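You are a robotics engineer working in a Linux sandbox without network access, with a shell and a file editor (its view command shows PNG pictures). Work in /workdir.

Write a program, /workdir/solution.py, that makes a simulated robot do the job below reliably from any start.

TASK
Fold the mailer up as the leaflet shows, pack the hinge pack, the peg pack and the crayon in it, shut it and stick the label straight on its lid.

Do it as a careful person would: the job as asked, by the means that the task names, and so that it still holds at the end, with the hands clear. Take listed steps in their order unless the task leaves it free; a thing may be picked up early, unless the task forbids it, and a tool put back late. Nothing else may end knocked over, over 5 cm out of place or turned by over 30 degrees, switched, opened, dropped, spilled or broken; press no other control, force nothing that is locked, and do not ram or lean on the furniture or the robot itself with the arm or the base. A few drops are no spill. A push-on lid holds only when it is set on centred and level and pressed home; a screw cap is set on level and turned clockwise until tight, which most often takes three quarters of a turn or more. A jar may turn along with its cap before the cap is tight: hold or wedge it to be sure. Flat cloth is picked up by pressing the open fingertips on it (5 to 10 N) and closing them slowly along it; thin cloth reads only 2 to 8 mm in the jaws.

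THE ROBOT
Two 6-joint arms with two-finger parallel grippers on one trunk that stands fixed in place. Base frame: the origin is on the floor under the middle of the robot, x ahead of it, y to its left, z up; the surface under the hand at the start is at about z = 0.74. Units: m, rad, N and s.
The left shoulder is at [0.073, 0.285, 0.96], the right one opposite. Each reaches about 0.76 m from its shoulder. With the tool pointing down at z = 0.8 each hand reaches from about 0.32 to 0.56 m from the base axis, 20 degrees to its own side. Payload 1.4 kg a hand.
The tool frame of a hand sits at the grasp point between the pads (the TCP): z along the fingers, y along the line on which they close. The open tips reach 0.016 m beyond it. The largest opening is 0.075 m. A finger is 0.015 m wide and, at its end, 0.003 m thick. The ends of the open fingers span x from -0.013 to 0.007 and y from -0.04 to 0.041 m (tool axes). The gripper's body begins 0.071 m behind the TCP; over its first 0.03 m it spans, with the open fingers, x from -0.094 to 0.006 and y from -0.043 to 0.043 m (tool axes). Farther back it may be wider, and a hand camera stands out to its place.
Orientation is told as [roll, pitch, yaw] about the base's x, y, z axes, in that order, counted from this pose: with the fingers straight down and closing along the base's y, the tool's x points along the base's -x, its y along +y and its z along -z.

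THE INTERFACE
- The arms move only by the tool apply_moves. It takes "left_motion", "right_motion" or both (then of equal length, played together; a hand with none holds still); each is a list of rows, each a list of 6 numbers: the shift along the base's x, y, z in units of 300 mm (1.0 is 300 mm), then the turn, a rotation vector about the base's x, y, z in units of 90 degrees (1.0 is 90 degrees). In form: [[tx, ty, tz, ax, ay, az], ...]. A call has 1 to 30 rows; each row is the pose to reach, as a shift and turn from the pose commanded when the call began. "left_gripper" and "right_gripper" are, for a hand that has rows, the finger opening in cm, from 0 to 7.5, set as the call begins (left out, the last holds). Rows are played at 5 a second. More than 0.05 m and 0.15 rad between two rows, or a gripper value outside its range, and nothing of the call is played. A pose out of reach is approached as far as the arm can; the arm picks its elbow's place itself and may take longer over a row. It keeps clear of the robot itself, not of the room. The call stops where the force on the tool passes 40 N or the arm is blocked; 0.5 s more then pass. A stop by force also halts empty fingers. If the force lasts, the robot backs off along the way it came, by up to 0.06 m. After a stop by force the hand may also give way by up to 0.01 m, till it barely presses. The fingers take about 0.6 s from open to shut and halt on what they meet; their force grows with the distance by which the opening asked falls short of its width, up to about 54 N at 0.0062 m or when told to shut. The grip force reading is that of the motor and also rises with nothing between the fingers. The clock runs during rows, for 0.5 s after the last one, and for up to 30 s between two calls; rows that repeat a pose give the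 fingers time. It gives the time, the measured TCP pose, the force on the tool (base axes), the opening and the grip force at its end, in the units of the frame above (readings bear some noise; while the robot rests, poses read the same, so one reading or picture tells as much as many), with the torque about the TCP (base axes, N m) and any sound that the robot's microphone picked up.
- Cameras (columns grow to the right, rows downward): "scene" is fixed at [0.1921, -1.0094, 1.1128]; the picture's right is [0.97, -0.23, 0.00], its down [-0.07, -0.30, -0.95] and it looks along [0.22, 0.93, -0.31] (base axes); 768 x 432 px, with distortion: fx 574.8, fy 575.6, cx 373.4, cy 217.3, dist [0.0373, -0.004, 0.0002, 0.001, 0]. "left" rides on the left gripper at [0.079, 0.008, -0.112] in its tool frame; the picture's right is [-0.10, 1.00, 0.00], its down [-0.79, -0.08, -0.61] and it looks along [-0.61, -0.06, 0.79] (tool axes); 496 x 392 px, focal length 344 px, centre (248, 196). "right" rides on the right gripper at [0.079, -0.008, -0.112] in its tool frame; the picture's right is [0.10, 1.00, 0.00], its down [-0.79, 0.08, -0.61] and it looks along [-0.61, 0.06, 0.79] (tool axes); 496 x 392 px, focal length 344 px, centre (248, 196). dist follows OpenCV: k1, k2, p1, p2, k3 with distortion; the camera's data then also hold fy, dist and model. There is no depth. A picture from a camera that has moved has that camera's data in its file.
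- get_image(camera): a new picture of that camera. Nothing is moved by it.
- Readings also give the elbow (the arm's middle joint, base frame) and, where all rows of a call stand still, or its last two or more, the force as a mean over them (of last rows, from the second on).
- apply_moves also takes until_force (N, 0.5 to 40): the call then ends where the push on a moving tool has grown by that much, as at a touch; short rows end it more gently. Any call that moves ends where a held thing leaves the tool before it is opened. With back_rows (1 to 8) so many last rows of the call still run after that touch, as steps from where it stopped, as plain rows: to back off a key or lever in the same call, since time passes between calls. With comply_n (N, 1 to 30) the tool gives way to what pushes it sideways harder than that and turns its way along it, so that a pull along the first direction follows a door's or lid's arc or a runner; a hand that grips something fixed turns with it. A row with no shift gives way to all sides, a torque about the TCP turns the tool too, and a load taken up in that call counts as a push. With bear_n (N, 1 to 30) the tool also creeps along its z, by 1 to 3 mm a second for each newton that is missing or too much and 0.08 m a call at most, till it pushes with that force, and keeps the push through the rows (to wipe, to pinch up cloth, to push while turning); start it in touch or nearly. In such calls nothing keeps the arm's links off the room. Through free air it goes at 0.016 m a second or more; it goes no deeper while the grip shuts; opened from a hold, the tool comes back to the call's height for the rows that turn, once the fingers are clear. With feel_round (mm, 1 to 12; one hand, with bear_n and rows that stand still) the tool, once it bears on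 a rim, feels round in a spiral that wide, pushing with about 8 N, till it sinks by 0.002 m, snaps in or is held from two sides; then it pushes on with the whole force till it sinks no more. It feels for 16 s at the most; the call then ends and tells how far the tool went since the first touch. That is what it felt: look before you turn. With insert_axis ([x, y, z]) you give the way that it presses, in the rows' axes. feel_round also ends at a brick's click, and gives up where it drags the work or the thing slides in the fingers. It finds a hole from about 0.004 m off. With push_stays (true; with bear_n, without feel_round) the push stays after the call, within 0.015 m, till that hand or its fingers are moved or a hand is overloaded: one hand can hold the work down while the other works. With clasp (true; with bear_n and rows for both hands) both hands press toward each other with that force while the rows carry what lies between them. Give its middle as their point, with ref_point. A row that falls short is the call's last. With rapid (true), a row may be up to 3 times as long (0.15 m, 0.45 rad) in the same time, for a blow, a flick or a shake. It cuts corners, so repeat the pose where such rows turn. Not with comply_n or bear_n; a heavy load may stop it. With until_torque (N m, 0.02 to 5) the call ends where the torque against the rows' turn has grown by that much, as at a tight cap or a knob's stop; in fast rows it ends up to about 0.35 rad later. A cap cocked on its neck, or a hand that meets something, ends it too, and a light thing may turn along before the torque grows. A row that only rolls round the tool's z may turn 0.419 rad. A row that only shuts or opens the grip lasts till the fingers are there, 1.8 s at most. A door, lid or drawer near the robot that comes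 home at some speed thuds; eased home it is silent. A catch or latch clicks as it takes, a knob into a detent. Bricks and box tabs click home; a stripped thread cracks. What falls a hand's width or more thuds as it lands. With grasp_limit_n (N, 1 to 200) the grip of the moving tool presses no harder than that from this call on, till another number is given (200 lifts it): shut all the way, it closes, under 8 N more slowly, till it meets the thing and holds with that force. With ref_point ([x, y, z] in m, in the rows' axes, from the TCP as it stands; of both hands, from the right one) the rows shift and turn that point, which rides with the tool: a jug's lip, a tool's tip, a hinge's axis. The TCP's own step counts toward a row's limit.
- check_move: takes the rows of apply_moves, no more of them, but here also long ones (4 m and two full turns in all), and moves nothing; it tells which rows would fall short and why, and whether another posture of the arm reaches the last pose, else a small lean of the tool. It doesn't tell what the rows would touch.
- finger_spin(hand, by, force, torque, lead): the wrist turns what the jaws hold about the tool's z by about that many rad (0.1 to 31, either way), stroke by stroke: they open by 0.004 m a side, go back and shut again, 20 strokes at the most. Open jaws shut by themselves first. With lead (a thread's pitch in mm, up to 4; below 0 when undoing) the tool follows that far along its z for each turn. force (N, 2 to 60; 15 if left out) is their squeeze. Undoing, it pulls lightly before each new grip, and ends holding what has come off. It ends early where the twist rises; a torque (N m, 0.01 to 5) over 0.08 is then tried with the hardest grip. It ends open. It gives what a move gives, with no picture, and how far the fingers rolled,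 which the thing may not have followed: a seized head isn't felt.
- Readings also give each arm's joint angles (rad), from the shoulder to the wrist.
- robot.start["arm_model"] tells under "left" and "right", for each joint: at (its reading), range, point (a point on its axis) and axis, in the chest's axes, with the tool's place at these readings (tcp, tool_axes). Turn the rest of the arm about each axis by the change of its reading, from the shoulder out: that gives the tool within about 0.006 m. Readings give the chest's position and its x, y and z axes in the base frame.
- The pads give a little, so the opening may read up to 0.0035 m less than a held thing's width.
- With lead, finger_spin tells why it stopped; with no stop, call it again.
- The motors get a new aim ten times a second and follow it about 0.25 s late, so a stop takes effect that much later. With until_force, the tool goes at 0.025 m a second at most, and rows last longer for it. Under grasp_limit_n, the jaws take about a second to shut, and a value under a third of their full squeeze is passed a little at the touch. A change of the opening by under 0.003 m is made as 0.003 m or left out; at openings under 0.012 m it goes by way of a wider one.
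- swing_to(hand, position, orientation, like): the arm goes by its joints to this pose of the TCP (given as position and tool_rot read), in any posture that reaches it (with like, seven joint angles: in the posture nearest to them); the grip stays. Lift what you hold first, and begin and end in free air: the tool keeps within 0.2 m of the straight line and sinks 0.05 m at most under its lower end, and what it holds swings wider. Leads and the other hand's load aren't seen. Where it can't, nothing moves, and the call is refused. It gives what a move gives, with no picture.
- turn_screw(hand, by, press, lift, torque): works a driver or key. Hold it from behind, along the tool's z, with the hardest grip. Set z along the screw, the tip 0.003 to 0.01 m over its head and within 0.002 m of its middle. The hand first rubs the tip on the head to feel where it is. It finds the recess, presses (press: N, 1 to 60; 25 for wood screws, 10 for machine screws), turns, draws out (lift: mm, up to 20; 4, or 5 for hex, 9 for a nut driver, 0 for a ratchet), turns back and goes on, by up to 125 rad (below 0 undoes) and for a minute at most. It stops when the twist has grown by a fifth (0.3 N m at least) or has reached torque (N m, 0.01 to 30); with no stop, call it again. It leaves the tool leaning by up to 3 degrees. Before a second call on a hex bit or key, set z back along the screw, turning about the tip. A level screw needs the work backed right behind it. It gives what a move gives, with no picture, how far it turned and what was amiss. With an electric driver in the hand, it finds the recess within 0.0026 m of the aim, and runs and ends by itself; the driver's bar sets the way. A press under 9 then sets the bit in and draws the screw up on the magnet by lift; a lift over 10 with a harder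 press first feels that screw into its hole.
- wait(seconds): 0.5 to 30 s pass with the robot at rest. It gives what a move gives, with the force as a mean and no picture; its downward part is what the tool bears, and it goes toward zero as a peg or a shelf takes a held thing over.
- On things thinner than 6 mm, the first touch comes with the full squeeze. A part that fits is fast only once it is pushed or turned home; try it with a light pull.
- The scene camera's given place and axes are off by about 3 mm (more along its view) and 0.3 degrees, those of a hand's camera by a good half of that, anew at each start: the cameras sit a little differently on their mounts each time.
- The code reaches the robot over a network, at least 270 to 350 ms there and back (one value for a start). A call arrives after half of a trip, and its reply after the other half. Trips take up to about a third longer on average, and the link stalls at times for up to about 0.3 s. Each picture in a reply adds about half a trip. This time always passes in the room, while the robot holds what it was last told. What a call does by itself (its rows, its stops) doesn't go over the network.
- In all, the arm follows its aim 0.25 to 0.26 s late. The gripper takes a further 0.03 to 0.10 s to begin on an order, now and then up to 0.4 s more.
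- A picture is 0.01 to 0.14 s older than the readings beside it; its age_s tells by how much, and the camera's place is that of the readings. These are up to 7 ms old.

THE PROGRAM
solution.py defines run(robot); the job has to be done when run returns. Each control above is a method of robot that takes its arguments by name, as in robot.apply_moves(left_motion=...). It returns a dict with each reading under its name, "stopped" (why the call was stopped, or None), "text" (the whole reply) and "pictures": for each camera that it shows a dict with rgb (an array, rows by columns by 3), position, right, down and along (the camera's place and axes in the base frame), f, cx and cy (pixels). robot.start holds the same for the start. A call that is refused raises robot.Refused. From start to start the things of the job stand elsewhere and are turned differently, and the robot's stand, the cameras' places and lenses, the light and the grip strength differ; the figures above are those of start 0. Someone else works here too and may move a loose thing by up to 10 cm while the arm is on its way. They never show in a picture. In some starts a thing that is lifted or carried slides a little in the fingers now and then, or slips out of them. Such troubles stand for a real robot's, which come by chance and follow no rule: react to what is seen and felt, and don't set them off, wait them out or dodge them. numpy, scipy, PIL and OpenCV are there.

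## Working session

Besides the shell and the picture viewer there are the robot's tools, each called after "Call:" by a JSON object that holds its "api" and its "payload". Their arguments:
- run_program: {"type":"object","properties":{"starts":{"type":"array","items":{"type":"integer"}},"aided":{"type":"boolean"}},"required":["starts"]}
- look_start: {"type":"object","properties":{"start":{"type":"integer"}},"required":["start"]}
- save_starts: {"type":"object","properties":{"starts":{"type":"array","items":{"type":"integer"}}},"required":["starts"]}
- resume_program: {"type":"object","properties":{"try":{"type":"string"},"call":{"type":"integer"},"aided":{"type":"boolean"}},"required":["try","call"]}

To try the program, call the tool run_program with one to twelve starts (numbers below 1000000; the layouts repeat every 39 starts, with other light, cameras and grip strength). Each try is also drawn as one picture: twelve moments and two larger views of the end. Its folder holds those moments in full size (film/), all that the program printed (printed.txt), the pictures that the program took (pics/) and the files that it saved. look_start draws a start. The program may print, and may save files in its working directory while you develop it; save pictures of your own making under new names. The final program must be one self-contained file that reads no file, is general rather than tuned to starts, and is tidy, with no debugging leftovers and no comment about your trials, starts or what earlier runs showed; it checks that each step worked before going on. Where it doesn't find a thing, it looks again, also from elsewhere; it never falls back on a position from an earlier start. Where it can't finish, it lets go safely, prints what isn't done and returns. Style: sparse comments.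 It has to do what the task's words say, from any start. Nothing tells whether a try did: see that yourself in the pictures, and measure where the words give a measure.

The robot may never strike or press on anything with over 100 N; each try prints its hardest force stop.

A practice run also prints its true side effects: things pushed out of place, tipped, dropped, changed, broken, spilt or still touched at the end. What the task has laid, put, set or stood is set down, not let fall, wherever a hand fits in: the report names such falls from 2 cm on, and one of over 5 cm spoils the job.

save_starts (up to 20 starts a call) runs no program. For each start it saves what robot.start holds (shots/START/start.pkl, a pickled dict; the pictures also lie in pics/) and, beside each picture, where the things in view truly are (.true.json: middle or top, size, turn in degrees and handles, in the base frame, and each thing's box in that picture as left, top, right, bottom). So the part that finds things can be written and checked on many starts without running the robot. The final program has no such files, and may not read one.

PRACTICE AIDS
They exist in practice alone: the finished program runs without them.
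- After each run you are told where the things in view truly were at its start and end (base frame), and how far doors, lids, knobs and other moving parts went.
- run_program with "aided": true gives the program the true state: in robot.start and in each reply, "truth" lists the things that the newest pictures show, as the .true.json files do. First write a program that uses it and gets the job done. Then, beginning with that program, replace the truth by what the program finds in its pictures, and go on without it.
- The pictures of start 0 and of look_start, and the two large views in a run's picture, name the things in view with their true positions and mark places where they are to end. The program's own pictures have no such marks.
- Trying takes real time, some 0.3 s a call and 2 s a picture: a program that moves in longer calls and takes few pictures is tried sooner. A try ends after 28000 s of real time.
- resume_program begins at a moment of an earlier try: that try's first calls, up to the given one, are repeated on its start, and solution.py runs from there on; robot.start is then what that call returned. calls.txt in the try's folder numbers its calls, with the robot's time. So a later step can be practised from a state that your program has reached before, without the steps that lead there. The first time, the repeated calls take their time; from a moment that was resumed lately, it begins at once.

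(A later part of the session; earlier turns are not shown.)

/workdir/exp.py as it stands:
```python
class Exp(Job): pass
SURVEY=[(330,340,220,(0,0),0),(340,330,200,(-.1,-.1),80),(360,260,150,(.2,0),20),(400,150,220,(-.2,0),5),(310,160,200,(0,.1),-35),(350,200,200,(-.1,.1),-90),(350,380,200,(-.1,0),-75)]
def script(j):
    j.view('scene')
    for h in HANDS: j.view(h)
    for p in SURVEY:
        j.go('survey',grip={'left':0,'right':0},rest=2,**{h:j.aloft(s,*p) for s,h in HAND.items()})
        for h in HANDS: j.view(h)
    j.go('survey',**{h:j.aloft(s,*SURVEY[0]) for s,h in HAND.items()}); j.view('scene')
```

```bash
cd /workdir && cat src/d_job.py src/f_fold.py src/h_shut.py
```

```text
class Stance:
    """One hand's attitude at the box. x counts outward on that hand's own side."""

    def __init__(self, job, side, lean, camera, jaw=(0, 0, 0)):
        self.hand = HAND[side]
        self.arm = job.rig.arm[self.hand]
        self.axes, self.origin = job.R * vec(side, 1, 1), job.t
        self.R = tool_axes(self.axes @ lean, self.axes @ camera)
        across = self.R[:, 1] * np.sign(self.R[:, 1] @ self.axes @ jaw)
        self.reach = TIP + self.R.T @ across * np.linalg.norm(jaw)

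    def __call__(self, x, y, z, force=None, offset=(0, 0, 0)):
        """The pose with the fingertip at (x, y, z), pushing with `force` at `offset` from there."""
        tip = self.origin + self.axes @ vec(x, y, z)
        p = tip - self.R @ self.reach
        if force is None:
            return p, self.R
        return self.arm.loaded(p, self.R, self.axes @ force, tip + self.axes @ offset)

    def where(self):
        return self.axes.T @ (self.arm.p + self.arm.R @ self.reach - self.origin)


class Job:
    """What all steps share: the arms, the cameras, and the box's place (R, t) and fold angles."""

    def __init__(self, robot):
        self.rig = Rig(robot)
        self.calibration = Calibration(self.rig)
        self.R, self.t = placed((0, 0, -90))
        self.angles = {}

    def stance(self, side, lean, camera=-EY, jaw=(0, 0, 0)):
        return Stance(self, side, vec(*lean), vec(*camera), vec(*jaw))

    def go(self, tag='', grip=None, **paths):
        options = {k: paths.pop(k) for k in list(paths) if k not in HANDS}
        self.rig.robot.tag = tag
        return self.rig.move(paths, grip=grip, **options)

    def run(self, stance, path, tag='', grip=None, **options):
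        self.rig.robot.tag = tag
        return self.rig.move({stance.hand: path}, grip=None if grip is None else {stance.hand: grip}, **options)

    def easiest(self, side, choices, poses):
        """The first choice whose poses the arm reaches with ease, else the one that it reaches best."""
        return max(choices, key=lambda c: min(self.rig.arm[HAND[side]].slack(*poses(c)), 10))

    def view(self, camera):
        picture = self.rig.robot.get_image(camera=camera)['pictures'][camera]
        view = View(picture, camera, self.rig.arm[camera].q if camera in HANDS else None)
        view.place, view.axes = self.calibration.camera(view)
        return view

    @staticmethod
    def aloft(side, x, y, z, lean=(0, 0), yaw=0.):
        """A pose over the table. y, the lean's y and the yaw count outward on that hand's side."""
        mirror = vec(1, -side, 1)
        R = tool_axes(vec(*lean, 1) * mirror, -vec(cos(yaw), sin(yaw), 0) * mirror)
        return vec(x, y, TABLE + z) * mirror - R @ TIP, R


class Folding(Job):
    def park(self, side):
        S = self.stance(side, (.15, -.1, 1))
        x, y, z = S.where()
        return {S.hand: [S(max(x, 150), y, max(z, 110)), S(215, -20, 130)]}

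    def drag(self, spots, centre, yaw):
        """Slides the card with a fingertip of each hand on it."""
        R0, t0, R1, t1 = self.R, self.t, turn(EZ, yaw), vec(*centre, self.t[2])
        spin = np.degrees(logm(R1 @ R0.T)[2])
        n = int(max(abs(spin) / 6, np.linalg.norm(t1 - t0) / 15)) + 1
        tracks, stances = {}, {}
        for side, spot in spots.items():
            tracks[side] = [t0 + (t1 - t0) * k / n + turn(EZ, spin * k / n) @ R0 @ spot for k in range(n + 1)]
        self.R, self.t = turn(EZ, -90), t0 * EZ
        for side in spots:
            tracks[side] = [self.R.T @ (p - self.t) * vec(side, 1, 1) for p in tracks[side]]
            pitch = self.easiest(side, (0, -.2, -.4, -.6, -.9), lambda c: [
                self.stance(side, (.3, c, 1))(*p, -5 * EZ) for p in tracks[side]])
            stances[side] = self.stance(side, (.3, pitch, 1))

        def both(path, tag, **options):
            self.go(tag, **{S.hand: path(S, tracks[side]) for side, S in stances.items()}, **options)

        both(lambda S, track: [S(*track[0] + 60 * EZ)], 'over', grip={'left': 0, 'right': 0})
        both(lambda S, track: [S(*track[0] + 12 * EZ), S(*track[0] + CARD * EZ, -6 * EZ)], 'press', step=20)
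        start = {S: S.where() for S in stances.values()}
        both(lambda S, track: [S(*p + CARD * EZ, -6 * EZ) for p in track], 'drag', rest=1)
        lag = {S: (tracks[side][-1] - tracks[side][0] - S.where() + start[S]) * vec(1, 1, 0) for side, S in stances.items()}
        both(lambda S, track: [S(*track[-1] + CARD * EZ + lag[S], -6 * EZ)], 'drag', step=10, rest=1)
        both(lambda S, track: self.lift_off(S, 60), 'off', step=20)
        self.R, self.t = R1, t1

    def thumb(self, side, crease, out, length, camera, angle, slants):
        """Starts a flat flap: one tip holds the card down behind the crease, the other pad presses on the flap's
        edge, and the hand rolls over the first."""
        opening = min(75, length + 20)
        seat = crease - out * (opening - length) / 2 + CARD * EZ

        def rolled(slant, a, width=opening):
            up = unit(EZ + slant * np.cross(out, EZ))
            return self.stance(side, up * cos(a) - out * sin(a), camera, -out * width / 2)

        slant = self.easiest(side, slants, lambda c: [rolled(c, a)(*seat, -28 * EZ) for a in (0, angle)] +
                             [rolled(c, angle)(*seat + 20 * EZ)])
        self.rig.robot.log('   slant', slant)

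        def at(*a):
            return rolled(slant, *a)

        level, stride, S = -1., 2.5, at(-1)
        self.run(S, [S(*seat + 70 * EZ)], 'over', grip=opening, grasp_limit_n=200)
        self.run(S, [S(*seat + 10 * EZ), S(*seat)], 'land', step=20)
        way = 0
        for _ in range(8):
            S = at(level)
            self.run(S, S(*seat, -28 * EZ, 20 * out), 'level', step=10, rest=1)
            centre = S.arm.torque @ np.cross(S.axes @ out, EZ) / -S.arm.force[2]
            self.rig.robot.log('   level', level, centre)
            if 2 < centre < 30 or hasattr(self, 'dry'):
                break
            if way * (16 - centre) < 0:
                stride /= 2
            way = np.clip((16 - centre) / 14, -stride, stride)
            level += way
        self.run(S, S.arm.aim, 'squeeze', grip=length + .5, grasp_limit_n=11)
        width = S.arm.width
        path = [at(level + a, width)(*seat, -30 * EZ) for a in np.linspace(4, angle, 8)]
        self.run(S, path, 'roll', spin=3, rest=4)
        caught = S.arm.width > length + .8
        S = at(level + angle, width)
        self.run(S, [S(*seat + EZ), S(*seat + 15 * EZ), at(0)(*seat + 45 * EZ + 10 * out)], 'off', grip=opening,
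                 grasp_limit_n=200, step=20)
        return caught

    def hold_base(self, side, x=36, y=22, camera=-EY, force=28, lean=.55):
        S = self.stance(side, (lean, 0, 1), camera)
        self.run(S, S(x, y, 80), 'over', grip=0)
        self.run(S, [S(x, y, 12), S(x, y, 2), S(x, y, CARD, -force * EZ)], 'hold', step=20)
        return S

    def lift_off(self, S, rise=80):
        x, y, z = S.where()
        return [S(x, y, z + 3), S(x, y, z + rise)]

    def flip(self, side, crease, out, length, camera, lean, opening, angle, moment, slant=0., dwell=0):
        """Gets a pad under the edge of a started flap and pushes the flap over to `angle`."""
        def at(a):
            return self.stance(side, unit(EZ + slant * np.cross(out, EZ)) * cos(a) + out * sin(a), camera,
                               out * opening / 2)

        def point(u, z):
            return crease + u * out + z * EZ

        S = at(lean)
        self.run(S, S(*point(length + 10, 50)), 'over', grip=opening)
        self.run(S, [S(*point(length + 10, 12)), S(*point(length + 10, -5))], 'land', step=20, rest=1)
        floor = S.where()[2]
        force = moment / length
        path = [S(*point(length + 8, floor + 2)), S(*point(length - 4, floor + 2), -out * (force + 2))]
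        for a in (25, 40, 55):
            path.append(S(*point(length * cos(a) - 3, floor + length * sin(a) - 11),
                          -out * (force + 1.5) + EZ * force * cos(a) / 2))
        r = length - 10
        for a in np.linspace(75, angle, 6):
            normal = EZ * cos(a) - out * sin(a)
            S = at(np.interp(a, (75, 130), (lean, 12)))
            path.append(S(*point(r * cos(a), floor + 1.5 + r * sin(a)) - 1.5 * normal, normal * moment / r))
        self.run(S, path, 'fold', step=9, rest=4)
        if dwell:
            self.rig.wait(dwell)
        self.run(S, [S(*point(-15, length)), S(*point(12, length + 18))], 'off', step=20)

    def front_ear(self, side):
        """Takes a standing ear between the pads and turns it in about its crease."""
        up = vec(0, -sin(8), cos(8))

        def at(a, height=27, roll=None):
            S = self.stance(side, up, -(turn(up, a if roll is None else roll) @ EX))
            return S(*vec(EAR_X, -BASE_Y, 1.5) + turn(up, a) @ EX * 30 + height * up)

        first = self.easiest(side, (5, 12, 20, 28), lambda c: [at(0, 27, c), at(0, 90, c)])
        S = self.stance(side, up)
        self.run(S, at(0, 90, first), 'over', grip=44)
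        self.run(S, at(0, 27, first), 'down', step=25)
        self.run(S, at(first), 'pinch', grip=0, grasp_limit_n=20, step=5)
        self.run(S, [at(a) for a in np.linspace(first, 152, 18)[1:]], 'turn', rest=10)
        self.run(S, [at(a) for a in np.linspace(152, 100, 8)[1:]], 'back')
        self.run(S, [at(92), at(92), at(88, 90)], 'off', grip=24, grasp_limit_n=200, step=20)

    def raise_back(self):
        """The left hand swings the back wall up by its ear, stroke by stroke, and keeps hold of it."""
        def at(a, pitch, force=None, rise=0):
            S = self.stance(-1, (0, -sin(pitch), cos(pitch)))
            return S(EAR_X + 1, BASE_Y + 26 * cos(a) - 23 * sin(a), 26 * sin(a) + 23 * cos(a) + rise, force)

        S, wall = self.stance(-1, (0, 0, 1)), 0.
        while True:
            first = self.easiest(-1, range(int(max(-16, wall - 46)), 30, 3),
                                 lambda c: [at(wall, c), at(wall, c, rise=42)])
            self.rig.robot.log('   first', first, wall)
            top = min(wall + 51 - first, 89.5)
            self.run(S, at(wall, first, rise=42), 'over', grip=32, grasp_limit_n=200)
            self.run(S, at(wall, first), 'down', step=20)
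            self.run(S, at(wall, first), 'pinch', grip=0)
            path = [at(a, first + a - wall, vec(0, -2, -4 * sin(a))) for a in np.linspace(wall, top, 8)[1:]]
            self.run(S, path, 'raise', step=9, rest=2 if top > 85 else 14)
            if top > 85:
                break
            rest = .55 * (top - 11.5)
            self.run(S, [at(a, first + a - wall) for a in np.linspace(top, rest + 4, 4)[1:]], 'ease', step=9)
            self.run(S, [S.arm.aim] * 2 + [at(rest, first + rest - wall, rise=42)], 'off', grip=32)
            wall = rest
        self.anchor = at(top, first + top - wall)
        self.run(S, S.arm.loaded(*self.anchor, -10 * EZ, self.anchor[0]), 'press', step=9, rest=2)

    def tilted(self, side, degrees, force):
        """The holding hand's pose that tips the box up about its edge on that hand's side."""
        (p, R), Q = self.anchor, turn(self.R @ EY, side * degrees)
        pivot = self.t + self.R @ vec(side * BASE_X, 0, 0)
        p = pivot + Q @ (p - pivot)
        return self.rig.arm[HAND[side]].loaded(p, Q @ R, force, p if degrees else (p + self.t) / 2)

    def roll(self, side):
        def at(lean, opening=0):
            return self.stance(side, (np.tan(np.radians(lean)), -.55, 1), jaw=(-opening / 2 - 1e-3, 0, 0))

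        y, other = -12, HAND[-side]
        S = at(35)
        self.go('over', grip={S.hand: 0}, **{S.hand: [S(240, y, 70), S(240, y, 12)], other: self.tilted(-side, 9, -11 * EZ)}, step=25)
        self.run(S, [S(200, y, 9, (-3, 0, 0))], 'under', step=10, rest=1)
        path = [S(x, y, z, (-3.5, 0, 1)) for x, z in ((196, 22), (184, 46))]
        self.go('lower', **{S.hand: path, other: self.tilted(-side, 0, -11 * EZ)}, step=8)
        self.run(S, [at(lean)(x, y, z, f) for lean, x, z, f in (
            (32, 160, 74, (-3, 0, 0)), (28, 133, 92, (-2.5, 0, -.5)), (24, 103, 98, (-3, 0, -1)),
            (20, 82, 98, (-4, 0, -2)))], 'up', step=9)
        def on_flap(a, reach, opening, lean, moment=190):
            along, normal = vec(-sin(a), 0, cos(a)), vec(-cos(a), 0, -sin(a))
            hinge = vec(BASE_X, y, 59.6) + 6.7 * vec(-sin(min(a, 90)), 0, cos(min(a, 90)))
            return at(lean, opening)(*hinge + reach * along - 1.5 * normal, normal * moment / (reach + 5) + along)

        self.run(S, on_flap(45, 22, 46, 15, 140), 'open', grip=46, step=6)
        self.run(S, [on_flap(a, 20, 46, 10) for a in (70, 90, 105)], 'over', step=7)
        self.run(S, [at(4, 42)(66, y, 42, (0, 0, -5)), at(0, 42)(62, y, 20, (0, 0, -3))], 'down', grip=42, step=6, rest=1)
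        for opening, z in ((30, 22), (21, 25), (13, 27)):
            self.run(S, at(-3, opening)(101 - opening, y, z), 'close', grip=opening, step=2)
        pull = self.tilted(-side, 0, -11 * EZ - 5 * side * self.R @ EX)
        self.run(S, at(-3, 13)(89, y, 17), 'deep', step=6)
        self.go('flush', grip={S.hand: 0}, **{S.hand: at(-3, 10)(90, y, 17, (8, 0, -2)), other: pull}, step=10)
        self.run(S, [at(-3, 17)(90, y, z, (8, 0, -7)) for z in (17, 8)], 'slide', grip=17, step=6, rest=1)
        self.go('ease', **{S.hand: at(0, 17)(89, y, 14), other: self.tilted(-side, 0, -11 * EZ)}, step=14)
        S = at(0)
        self.run(S, [S(95, y, 14), S(95, y, 78)], 'off', grip=17, step=20)

    def seat(self, side):
        """Presses the rolled wall down until both its tabs have clicked into their slots."""
        S, y, clicks = self.stance(side, (0, -.45, 1)), -8, 0
        self.run(S, S(93, y, 74), 'shut', grip=0, rest=2)
        self.run(S, S(93, y, 60), 'land', step=7, rest=1)
        for force in (10, 17):
            self.run(S, S(93, y, 61, -force * EZ), 'seat', step=9, rest=2)
            clicks += self.rig.heard.count('click')
        self.run(S, self.lift_off(S, 20), 'off', step=15)
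        return clicks

    def hold_wall(self, side, y=-10):
        S = self.stance(side, (0, -.55, 1))
        self.run(S, S(95, y, 80), 'over', grip=28, grasp_limit_n=200)
        self.run(S, S(95, y, 28), 'down', step=20, rest=1)
        self.run(S, S.arm.aim, 'pinch', grip=0, grasp_limit_n=25)
        self.anchor = S(95, y, 28)
        return S

    def let_go(self, side):
        arm = self.rig.arm[HAND[side]]
        p, R = self.anchor
        self.go('unload', **{HAND[side]: self.anchor}, step=15)
        self.go('off', grip={HAND[side]: 26}, grasp_limit_n=200, **{HAND[side]: [self.anchor] * 3 + [(p - 65 * R[:, 2], R)]})


class Shutting(Folding):
    """Places on the lid are told as (x, along it from its hinge, out from its inner face)."""

    @staticmethod
    def lid_axes(angle):
        return np.column_stack([EX, (0, -sin(angle), cos(angle)), (0, -cos(angle), -sin(angle))])

    def on_lid(self, side, angle, lean, opening, place, force=(0, 0, 0)):
        """(stance, place, force) for the finger that is on the lid's inner side."""
        A = self.lid_axes(angle)
        return self.stance(side, A @ lean, EX, A @ EZ * opening / 2), vec(0, BASE_Y + 1, 59.5) + A @ place, A @ force

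    def against(self, steps, tag, grip=None, **options):
        """One hand pushes while the other, at its anchor, pushes back."""
        hand = steps[0][0].hand
        other = HANDS[hand == 'left']
        own = [S(*place, force) for S, place, force in steps]
        back = [self.rig.arm[other].loaded(*self.anchor, -S.axes @ force - 3 * EZ, S.origin + S.axes @ place)
                for S, place, force in steps]
        return self.go(tag, None if grip is None else {hand: grip}, **{hand: own, other: back}, **options)

    def pliers(self, side, opening, x, gap, force=(0, 0, 0), angle=0):
        return self.on_lid(side, angle, (np.interp(x, (66, 120), (2.5, 1.3)), 1, 0), opening, (x, 50, gap), force)

    def hold_lid(self, side):
        S, place, _ = self.pliers(side, 0, 62, 0)
        self.run(S, S(*place + vec(95, 0, 50)), 'beside', grip=40, grasp_limit_n=200)
        self.run(S, S(*place), 'around', step=20, rest=1)
        self.run(S, S.arm.aim, 'pinch', grip=0)
        self.anchor = S(*place)

    def wing(self, side):
        """Sweeps a wing forward with one finger, then squeezes it flat on the lid, and holds on."""
        def at(a, opening=50, reach=32):
            normal = vec(-sin(a), 0, cos(a))
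            x, _, gap = vec(LID_X + reach * cos(a), 0, reach * sin(a)) - 3 * normal
            return self.pliers(side, opening, x, gap, normal * 140 / reach)

        self.against([self.pliers(side, 50, 165, 0), self.pliers(side, 50, 160, -20), self.pliers(side, 50, 122, -18)],
                     'behind', grip=50, step=25)
        self.against([at(a) for a in (10, 30, 55, 80, 105, 132)], 'sweep', step=10)
        self.against([self.pliers(side, 26, 65, 20, (-1.5, 0, -1))], 'close', grip=26, step=8)
        self.against([self.pliers(side, 6, 66, 4.5)], 'close', grip=0, step=8)
        S, place, _ = self.pliers(side, 6, 66, 4.5)
        return S(*place)

    def leave_wing(self, side, angle=0):
        self.against([self.pliers(side, 34, 70, 27, (-2, 0, 0), angle), self.pliers(side, 34, 90, 27, (0, 0, 0), angle),
                      self.pliers(side, 34, 150, 20, (0, 0, 0), angle)], 'leave', grip=34, step=14)

    def wings(self):
        self.hold_lid(-1)
        self.anchor = self.wing(1)
        S, place, _ = self.pliers(-1, 0, 165, 0)
        self.run(S, [S.arm.aim] * 2 + [S(*place)], 'off', grip=50)
        self.anchor = self.wing(-1)
        self.leave_wing(1)

    def tuck(self, angle=35):
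        """The left hand leans the lid forward; the right folds the tuck flap and takes that corner between its tips."""
        def at(a, opening=46, reach=30, moment=240):
            normal = vec(0, -sin(a), cos(a))
            place = vec(42, 104.7 + reach * cos(a), reach * sin(a)) - 3 * normal
            return self.corner(angle, opening, place, normal * moment / reach)

        path = [self.pliers(-1, 6, 66, 4.5, angle=a) for a in np.linspace(0, angle, 6)[1:]]
        self.run(path[0][0], [S(*place, -7 * EZ) for S, place, _ in path], 'lean', step=12, rest=1)
        self.anchor = path[-1][0](*path[-1][1])
        self.against([self.corner(angle, 50, place) for place in ((130, 140, -25), (42, 170, -35), (42, 146, -14))],
                     'behind', grip=50, step=25)
        for a, reach in ((10, 42), (30, 42), (55, 40), (80, 36), (100, 33)):
            self.against([at(a, 50, reach, 320)], 'sweep', step=10)
        S, place, _ = at(118, 32, 35, 0)
        self.against([(S, place, -3 * EZ)], 'close', grip=14, grasp_limit_n=14, step=6)

        def presser(*angles):
            return [S(*place, -4.5 * EZ) for S, place, _ in (self.corner(a, 32, (42, 89, 29)) for a in angles)]

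        holder = [self.pliers(-1, 6, 66, 4.5, angle=a) for a in (43, 51)]
        self.go('lower', step=10, left=[S(*place) for S, place, _ in holder], right=presser(43, 51))
        away = [self.pliers(-1, 16, x, gap, angle=a)[1] for x, gap, a in ((70, 10, 52), (88, 10, 57), (108, 10, 63), (130, 5, 63), (155, 0, 60))]
        self.go('leave', grip={'left': 16}, step=14, rest=1, left=[holder[-1][0](*place) for place in away],
                right=presser(52, 58, 65, 71, 74))

    def corner(self, angle, opening, place, force=(0, 0, 0), back=30):
        A = self.lid_axes(angle)
        S = self.stance(1, A @ vec(0, cos(back), -sin(back)) + .4 * EX, EX, A @ vec(0, sin(back), cos(back)) * opening / 2)
        return S, vec(0, BASE_Y + 1, 59.5) + A @ place, A @ force

    def press_lid(self):
        def at(angle, back, opening, force):
            S, place, _ = self.corner(angle, -opening, (42, 78, -1.5), back=back)
            return S(*place, -force * EZ)

        S = self.stance(1, EZ)
        self.run(S, at(73, 48, 44, 3), 'open', grip=44, step=10, rest=1)
        self.run(S, at(77, 60, 58, 4), 'open', grip=58, step=10, rest=1)
        for a, force in ((83, 5), (88, 6), (90, 10), (90, 16)):
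            self.run(S, at(a, a - 15, 58, force), 'press', step=8, rest=1)
        self.run(S, at(90, 75, 58, 0), 'ease', step=10, rest=1)
        self.run(S, at(84, 69, 58, 0), 'ease', step=10, rest=1)
        self.run(S, at(60, 45, 58, 0), 'ease', step=10, rest=1)
```

```bash
cd /workdir && cat dev.py vis.py load.py solution.py lg
```

```text
# development hooks: exec'd after the src parts
import os, pickle, time, glob
np.set_printoptions(precision=1, suppress=True, linewidth=220)
SHORT = {'front wall':'front','back wall':'back','lid':'lid','tuck flap':'tuck','outer wall':'outer','wall top':'top','inner wall':'inner','lid wing':'wing','front ear':'front ear','back ear':'back ear'}
def tname(n):
    w = n.split()[1:]
    if w[0] in HANDS: return (SHORT[' '.join(w[1:])], -1 if w[0]=='left' else 1)
    return SHORT[' '.join(w)]
def abbr(k): return k[0].upper() if isinstance(k,str) else ''.join(w[0] for w in k[0].split())+'LR'[k[1]>0]
class Spy:
    """wraps the robot: logs, keeps truth"""
    def __init__(s, robot, n=0):
        s.r=robot; s.start=robot.start; s.Refused=robot.Refused; s.n=n; s.T={}; s.seen=[]; s.tag=''; s.job=None
        s.f=open('log.txt','a'); s.rec=open('rec.pkl','ab'); s.note(robot.start); s.t0=time.time()
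    def log(s,*a): print(*a,file=s.f,flush=True)
    def note(s,r):
        t=r.get('truth') or []
        if isinstance(t,dict): t=t['things']
        s.seen=[x['name'] for x in t]
        for x in t: s.T[x['name']]=x
    def angles(s): return {tname(n):x['now'] for n,x in s.T.items() if n.startswith('mailer') and 'now' in x}
    def box(s):
        m=s.T['mailer']; return turn(EZ,m['yaw']),vec(m['centre'][0]*1e3,m['centre'][1]*1e3,740)
    def state(s):
        if 'mailer' not in s.T: return ''
        m=s.T['mailer']
        return ('' if 'mailer' in s.seen else '?')+f"M{m['centre'][0]*1e3:.0f},{m['centre'][1]*1e3:.0f},{m['yaw']:.0f}"+(f"t{m['tilt']}" if m.get('tilt') else '')+' '+' '.join(abbr(tname(n))+('' if n in s.seen else '?')+f"={x['now']:.0f}" for n,x in s.T.items() if n.startswith('mailer') and 'now' in x and abs(x['now'])>1.9)
    def __getattr__(s,name):
        f=getattr(s.r,name)
        def call(**k):
            r=f(**k); s.n+=1; s.note(r); j=s.job
            d=dict(n=s.n,name=name,tag=s.tag,T=dict(s.T),seen=s.seen,r={x:y for x,y in r.items() if x not in('pictures','text','truth')})
            if j is not None: d['aim']={h:a.aim for h,a in j.rig.arm.items()}; d['box']=(j.R,j.t)
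            if name=='get_image':
                pickle.dump(dict(d,pic=r['pictures'][k['camera']],last={x:y for x,y in j.rig.reply.items() if x not in('pictures','text','truth')}),open(f"p{s.n:03d}_{k['camera']}.pkl",'wb'))
                s.log(s.n,'img',k['camera'],s.state())
            else:
                out=[]
                for h in HANDS:
                    if h+'_motion' not in k or j is None: continue
                    R=Rotation.from_euler('xyz',r[h+'_tool_rot']).as_matrix()@TOOL_DOWN; p=np.array(r[h+'_position'])*1e3
                    p,R=j.rig.arm[h].true((p,R),np.array(r[h+'_joint angles'])[JOINTS]); a=j.rig.arm[h].aim; I=lambda v:','.join(f'{x:.0f}' for x in v)
                    out.append(f"{h[0].upper()}({I(j.R.T@(p+R@TIP-j.t))}) d({I(j.R.T@(p+R@TIP-a[0]-a[1]@TIP))}) F({I(j.R.T@r[h+'_force'])}) g{r[h+'_gripper_width']*1e3:.0f}")
                extra=[f'{x}: {r[x]}'[:160] for x in r if x not in KNOWN and not x.startswith('stopped') and 'allow' not in x and 'mean' not in x]
                s.log(s.n,s.tag,f"t{r['t']:.0f}",*out,(r['stopped'] or '')[:90],*extra,s.state())
                pickle.dump(d,s.rec); s.rec.flush()
            s.tag=''
            return r
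        return call
KNOWN={'stopped','stops so far','text','t','chest position','chest axes','pictures','truth','arm_model'}|{h+'_'+x for h in HANDS for x in('position','tool_rot','force','wrist_torque','gripper_width','grasp_force','joint angles','elbow')}
def save(job,name):
    spy=job.rig.robot; rig=job.rig
    d={k:v for k,v in job.__dict__.items() if k!='rig'}
    pickle.dump(dict(job=d,arms={h:a.__dict__ for h,a in rig.arm.items()},n=spy.n,T=spy.T,start={k:v for k,v in spy.start.items() if k in('arm_model','chest position')}),open(f'ck_{name}.pkl','wb'))
    spy.log(f'== {name} at call {spy.n}, real {time.time()-spy.t0:.0f}s')
def begin(robot,cls,run=None,name=None,n=None):
    if run is None:
        spy=Spy(robot); job=cls(spy); spy.job=job; return job
    c=pickle.load(open(f'/workdir/runs/{run}/ck_{name}.pkl','rb'))
    spy=Spy(robot,c['n']); spy.start=dict(robot.start,**c['start']); spy.T=dict(c['T'],**spy.T)
    job=cls(spy); spy.job=job; job.__dict__.update(c['job'])
    for h,a in job.rig.arm.items():
        a.__dict__.update(c['arms'][h])
        if 'sent' not in c['arms'][h]: a.sent=a.aim
    if n: spy.n=n; job.rig.read(robot.start); [a.halt() for a in job.rig.arm.values()]
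    return job
def known_errors(j,start):
    for h,e in pickle.load(open(f'/workdir/v/errors_{start}.pkl','rb')).items():
        a=j.rig.arm[h]; a.offset,a.sag,a.stand,a.mount=e; a.aim=a.true(a.sent,a.q)
    j.rig.read(j.rig.reply)

# ---- hand geometry, for the dry run and the viewer
FINGER=np.array([(7,16),(-3,16),(-13,3),(-40,-24),(-60,-40),(-90,-55),(-94,-71),(6,-71)],float)
def thick(z): return np.interp(z,[-71,-65,-5,16],[27,27,6,3])
def boxpts(x0,x1,y0,y1,z0,z1): return np.array([(x,y,z) for x in(x0,x1) for y in(y0,y1) for z in(z0,z1)],float)
def hand_parts(w):
    parts={}
    for sg in(-1,1):
        for nm,idx in (('tip',[0,1,2,-1]),('fin',None)):
            F=np.array([(7,16),(-3,16),(-13,3),(-21,-5),(7,-5)],float) if nm=='tip' else np.array([(7,-5),(-21,-5),(-40,-24),(-60,-40),(-60,-71),(6,-71)],float)
            parts[nm+'-+'[sg>0]]=np.array([(x,sg*min(w/2+t,43),z) for x,z in F for t in(0,thick(z))])
    parts['body']=boxpts(-94,6,-43,43,-101,-60)
    parts['motor']=boxpts(-72,-15,-29,29,-190,-90); parts['wrist']=boxpts(-125,-60,-29,29,-200,-140)
    parts['boom']=boxpts(-15,80,-6,6,-128,-116); parts['cam']=boxpts(74,104,-20,20,-136,-106)
    return parts
def hull_dist(A,B):
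    from scipy.optimize import nnls
    M=(A[:,None]-B[None]).reshape(-1,3); W=1e4
    x,_=nnls(np.vstack([M.T,np.full(len(M),W)]),np.r_[0,0,0,W],maxiter=2000); return np.linalg.norm(M.T@x)
def panel_pts(angles,R,t):
    return {k:(np.c_[np.array(PANELS[k][3],float),np.full(len(PANELS[k][3]),1.5)]@Q.T+u)@R.T+t for k,(Q,u) in fold(angles).items()}
def world_parts(p,R,w): return {k:v@R.T+p for k,v in hand_parts(w).items()}
def near(A,B,lim):
    ca,cb=A.mean(0),B.mean(0)
    if np.linalg.norm(ca-cb)>np.linalg.norm(A-ca,axis=1).max()+np.linalg.norm(B-cb,axis=1).max()+lim: return 99
    return hull_dist(A,B)
PLATFORM=boxpts(-200,163,-450,450,770,858)
def clearance(hands,angles,R,t,lim=8):
    H={h:world_parts(*x) for h,x in hands.items()}; P=panel_pts(angles,R,t); out={}
    for h in H:
        for k,A in H[h].items():
            if A[:,2].min()-740<lim and k[:3] not in('tip',): out[f'{h[0]}.{k}/table']=A[:,2].min()-740
            d=near(A,PLATFORM,20)
            if d<20: out[f'{h[0]}.{k}/platform']=d
            for n,B in P.items():
                if k[:3] in('tip','fin') and B[:,2].max()<745: continue
                d=near(A,B,lim)-1.5
                if d<lim: out[f'{h[0]}.{k}/{abbr(n)}']=d
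    if len(H)==2:
        for k,A in H['left'].items():
            for k2,B in H['right'].items():
                d=near(A,B,20)
                if d<20: out[f'l.{k}/r.{k2}']=d
    return out
def draw(hands,angles,R,t,views=((0,0),(90,0),(0,90)),size=300,scale=.55,title=''):
    from scipy.spatial import ConvexHull
    faces=[(v,(110,160,205) if isinstance(k,str) else (130,190,225)) for k,v in panel_pts(angles,R,t).items()]
    for h,x in hands.items():
        for k,A in world_parts(*x).items():
            c=ConvexHull(A,qhull_options='QJ')
            for sx,e in zip(c.simplices,c.equations): faces.append((A[sx],tuple(int(v*(.65+.35*abs(e[:3]@unit([.3,.5,.8])))) for v in((220,110,110) if h=='left' else (110,190,110)))))
    ims=[]
    for az,el in views:
        Q=R@turn(EZ,az); fwd=Q@vec(0,cos(el),-sin(el)); right=Q@EX; up=np.cross(right,fwd)
        im=np.full((size,size,3),255,np.uint8); c0=t+R@vec(0,20,0 if el>60 else 110)
        for v,col in sorted(faces,key=lambda f:-(f[0]@fwd).mean()+(1e4*-1 if f[0][:,2].max()<744 and el>0 else 0)):
            uv=np.round((np.c_[(v-c0)@right,-(v-c0)@up]*scale+size/2)*8).astype(np.int32)
            cv2.fillPoly(im,[uv],col,cv2.LINE_AA,3)
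            if len(v)>3: cv2.polylines(im,[uv],True,(0,0,90),1,cv2.LINE_AA,3)
        ims.append(im)
    im=np.hstack(ims); cv2.putText(im,title,(3,12),0,.45,(0,0,0),1); return im
class Fake:
    class Refused(Exception): pass
    def __init__(s,start,c=(345,0,-90)):
        S=pickle.load(open(f'/workdir/shots/{start}/start.pkl','rb')); s.start=S; s.t=0
        s.arm={h:Arm(S['arm_model'][h],vec(0,0,960)) for h in HANDS}
        s.pose={h:(np.array(S[h+'_position'])*1e3,Rotation.from_euler('xyz',S[h+'_tool_rot']).as_matrix()@TOOL_DOWN) for h in HANDS}
        s.w={h:75. for h in HANDS}; s.R=turn(EZ,c[2]); s.c=vec(c[0],c[1],740); s.angles={}; s.tag=''; s.ims=[]; s.n=0; s.check=True; s.Tt={}
    def log(s,*a):
        if 'level' not in a[0]: print(*a)
    def box(s): return s.R,s.c
    def state(s): return ""
    def hands(s): return {h:(*s.pose[h],s.w[h]) for h in HANDS}
    def reply(s):
        r=dict(s.start,t=s.t); del r['arm_model']
        for h in HANDS:
            p,R=s.pose[h]; r[h+'_position']=p/1e3; r[h+'_tool_rot']=Rotation.from_matrix(R@TOOL_DOWN).as_euler('xyz'); r[h+'_gripper_width']=s.w[h]/1e3; r[h+'_force']=[0,0,28]
        return r
    def apply_moves(s,**k):
        p0=dict(s.pose); worst={}; marg={}; s.n+=1
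        for h in HANDS: s.w[h]=k.get(h+'_gripper',s.w[h]/10)*10
        N=len(k.get('left_motion') or k['right_motion'])
        for i in range(N):
            for h in HANDS:
                if h+'_motion' not in k: continue
                row=np.array(k[h+'_motion'][i]); s.pose[h]=(p0[h][0]+row[:3]*300,expm(row[3:]*np.pi/2)@p0[h][1])
                marg[h]=min(marg.get(h,9),s.arm[h].inverse(*s.pose[h])[1])
            if s.check:
                for x,d in clearance(s.hands(),s.angles,s.R,s.c).items(): worst[x]=min(worst.get(x,99),d)
        s.t+=N*.2+.85
        print(s.n,s.tag,f't{s.t:.0f}',' '.join(f'{h[0]}:{np.degrees(m):.0f}' for h,m in marg.items()),' '.join(f'{x}={d:.0f}' for x,d in worst.items())); s.tag=''
        return s.reply()
    def wait(s,seconds): s.t+=seconds; return s.reply()
    def get_image(s,camera): return dict(pictures={camera:None})
    def snap(s,title='',**k): s.ims.append(draw(s.hands(),s.angles,s.R,s.c,title=title,**k))
def sheet(ims,out,cols=2):
    ims=list(ims)
    while len(ims)%cols: ims.append(np.full_like(ims[0],255))
    cv2.imwrite(out,np.vstack([np.hstack(ims[i:i+cols]) for i in range(0,len(ims),cols)]))
import sys,json; sys.path.insert(0,'/workdir')
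from load import load; load(globals())
def shot(s):
    S=pickle.load(open(f'/workdir/shots/{s}/start.pkl','rb')); T={}
    for g in glob.glob(f'/workdir/shots/{s}/pics/*.true.json'):
        t=json.load(open(g)); t=t['things'] if isinstance(t,dict) else t
        for x in t: T[x['name']]=x
    return S,T
def boxof(T): m=T['mailer']; return turn(EZ,m['yaw']),vec(m['centre'][0]*1e3,m['centre'][1]*1e3,740)
def mosaic(ims,out,cols,scale=1):
    ims=[cv2.resize(np.clip(i if i.ndim==3 else np.dstack([i]*3),0,255).astype(np.uint8),None,fx=scale,fy=scale,interpolation=cv2.INTER_AREA) for i in ims]
    H=max(i.shape[0] for i in ims); W=max(i.shape[1] for i in ims)
    sheet([cv2.copyMakeBorder(i,0,H-i.shape[0],0,W-i.shape[1],0) for i in ims],out,cols)
def recorded(run):
    out=[]
    for f in sorted(glob.glob(f'/workdir/runs/{run}/p[0-9]*_*.pkl'),key=lambda f:int(f.split('/p')[-1].split('_')[0])):
        d=pickle.load(open(f,'rb')); c=f[:-4].split('_')[-1]
        V=View(d['pic'],c,np.array(d['last'][c+'_joint angles'])[JOINTS] if c in HANDS else None); V.d=d; out.append(V)
    return out
def cards(Vs,spot):
    R,t=placed(spot); P=np.array([(x,y,3) for x in np.arange(-80,81,8) for y in np.arange(-100,200,8)],float)[None]@R.T+t; out={}
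    for c in('scene',)+HANDS:
        X=np.vstack([V.sample(np.dstack([V.light,V.red,V.yellow,V.brown]),P)[0] for V in Vs if V.camera==c]); out[c]=np.median(X[X[:,3]>.99,:3],0)
    return out
def overlay(W,V,spot,angles,zoom=1):
    R,t=placed(spot); P,_=W.visible(angles,R.T@(V.place-t)); im=V.rgb[...,::-1].copy(); im[V.clear<.5]//=2; uv=V.pixels(P@R.T+t)
    if V.camera=='scene':
        c=np.clip(V.pixels(t+30*EZ)-(124,110),0,(768-248,432-196)).astype(int); im=cv2.resize(im[c[1]:c[1]+196,c[0]:c[0]+248],None,fx=2,fy=2,interpolation=cv2.INTER_CUBIC); uv=(uv-c+.5)*2-.5
    for u in uv:
        if abs(u).max()<900: cv2.circle(im,tuple(np.round(u*8).astype(int)),6,(255,255,0),-1,16,3)
    return im
def true_angles(T): return {tname(n):x['now'] for n,x in T.items() if n.startswith('mailer') and 'now' in x}
import glob as _g
def load(ns, parts='abcdefghijk'):
    for f in sorted(_g.glob('/workdir/src/*.py')):
        if f.split('/')[-1][0] in parts: exec(compile(open(f).read(), f, 'exec'), ns)
    exec(compile(open('/workdir/dev.py').read(), 'dev.py', 'exec'), ns)
import sys; sys.path.insert(0,'/workdir')
from load import load; load(globals())
exec(open('/workdir/exp.py').read())
def run(robot):
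    import shutil; shutil.copytree('/workdir/src','src'); shutil.copy('/workdir/exp.py','exp.py')
    j=begin(robot,Exp,*globals().get('RESUME',()))
    script(j)
#!/bin/bash
# lg run [from line] [cols]; hides the walls that are locked
for d in /workdir/runs/$1*; do echo $d; tail -n +${2:-1} $d/log.txt | sed -E 's/stopped in row [0-9]+ \([a-z]+ hand\): the held thing left the tool; the commanded pose is now the( measured one)?/LEFT/g' | if [ -z "$ALL" ]; then sed -E 's/ (t|i|o|fe|be)[LR]\??=(8[5-9]|9[0-5])//g'; else cat; fi | cut -c1-${3:-220}; done
```

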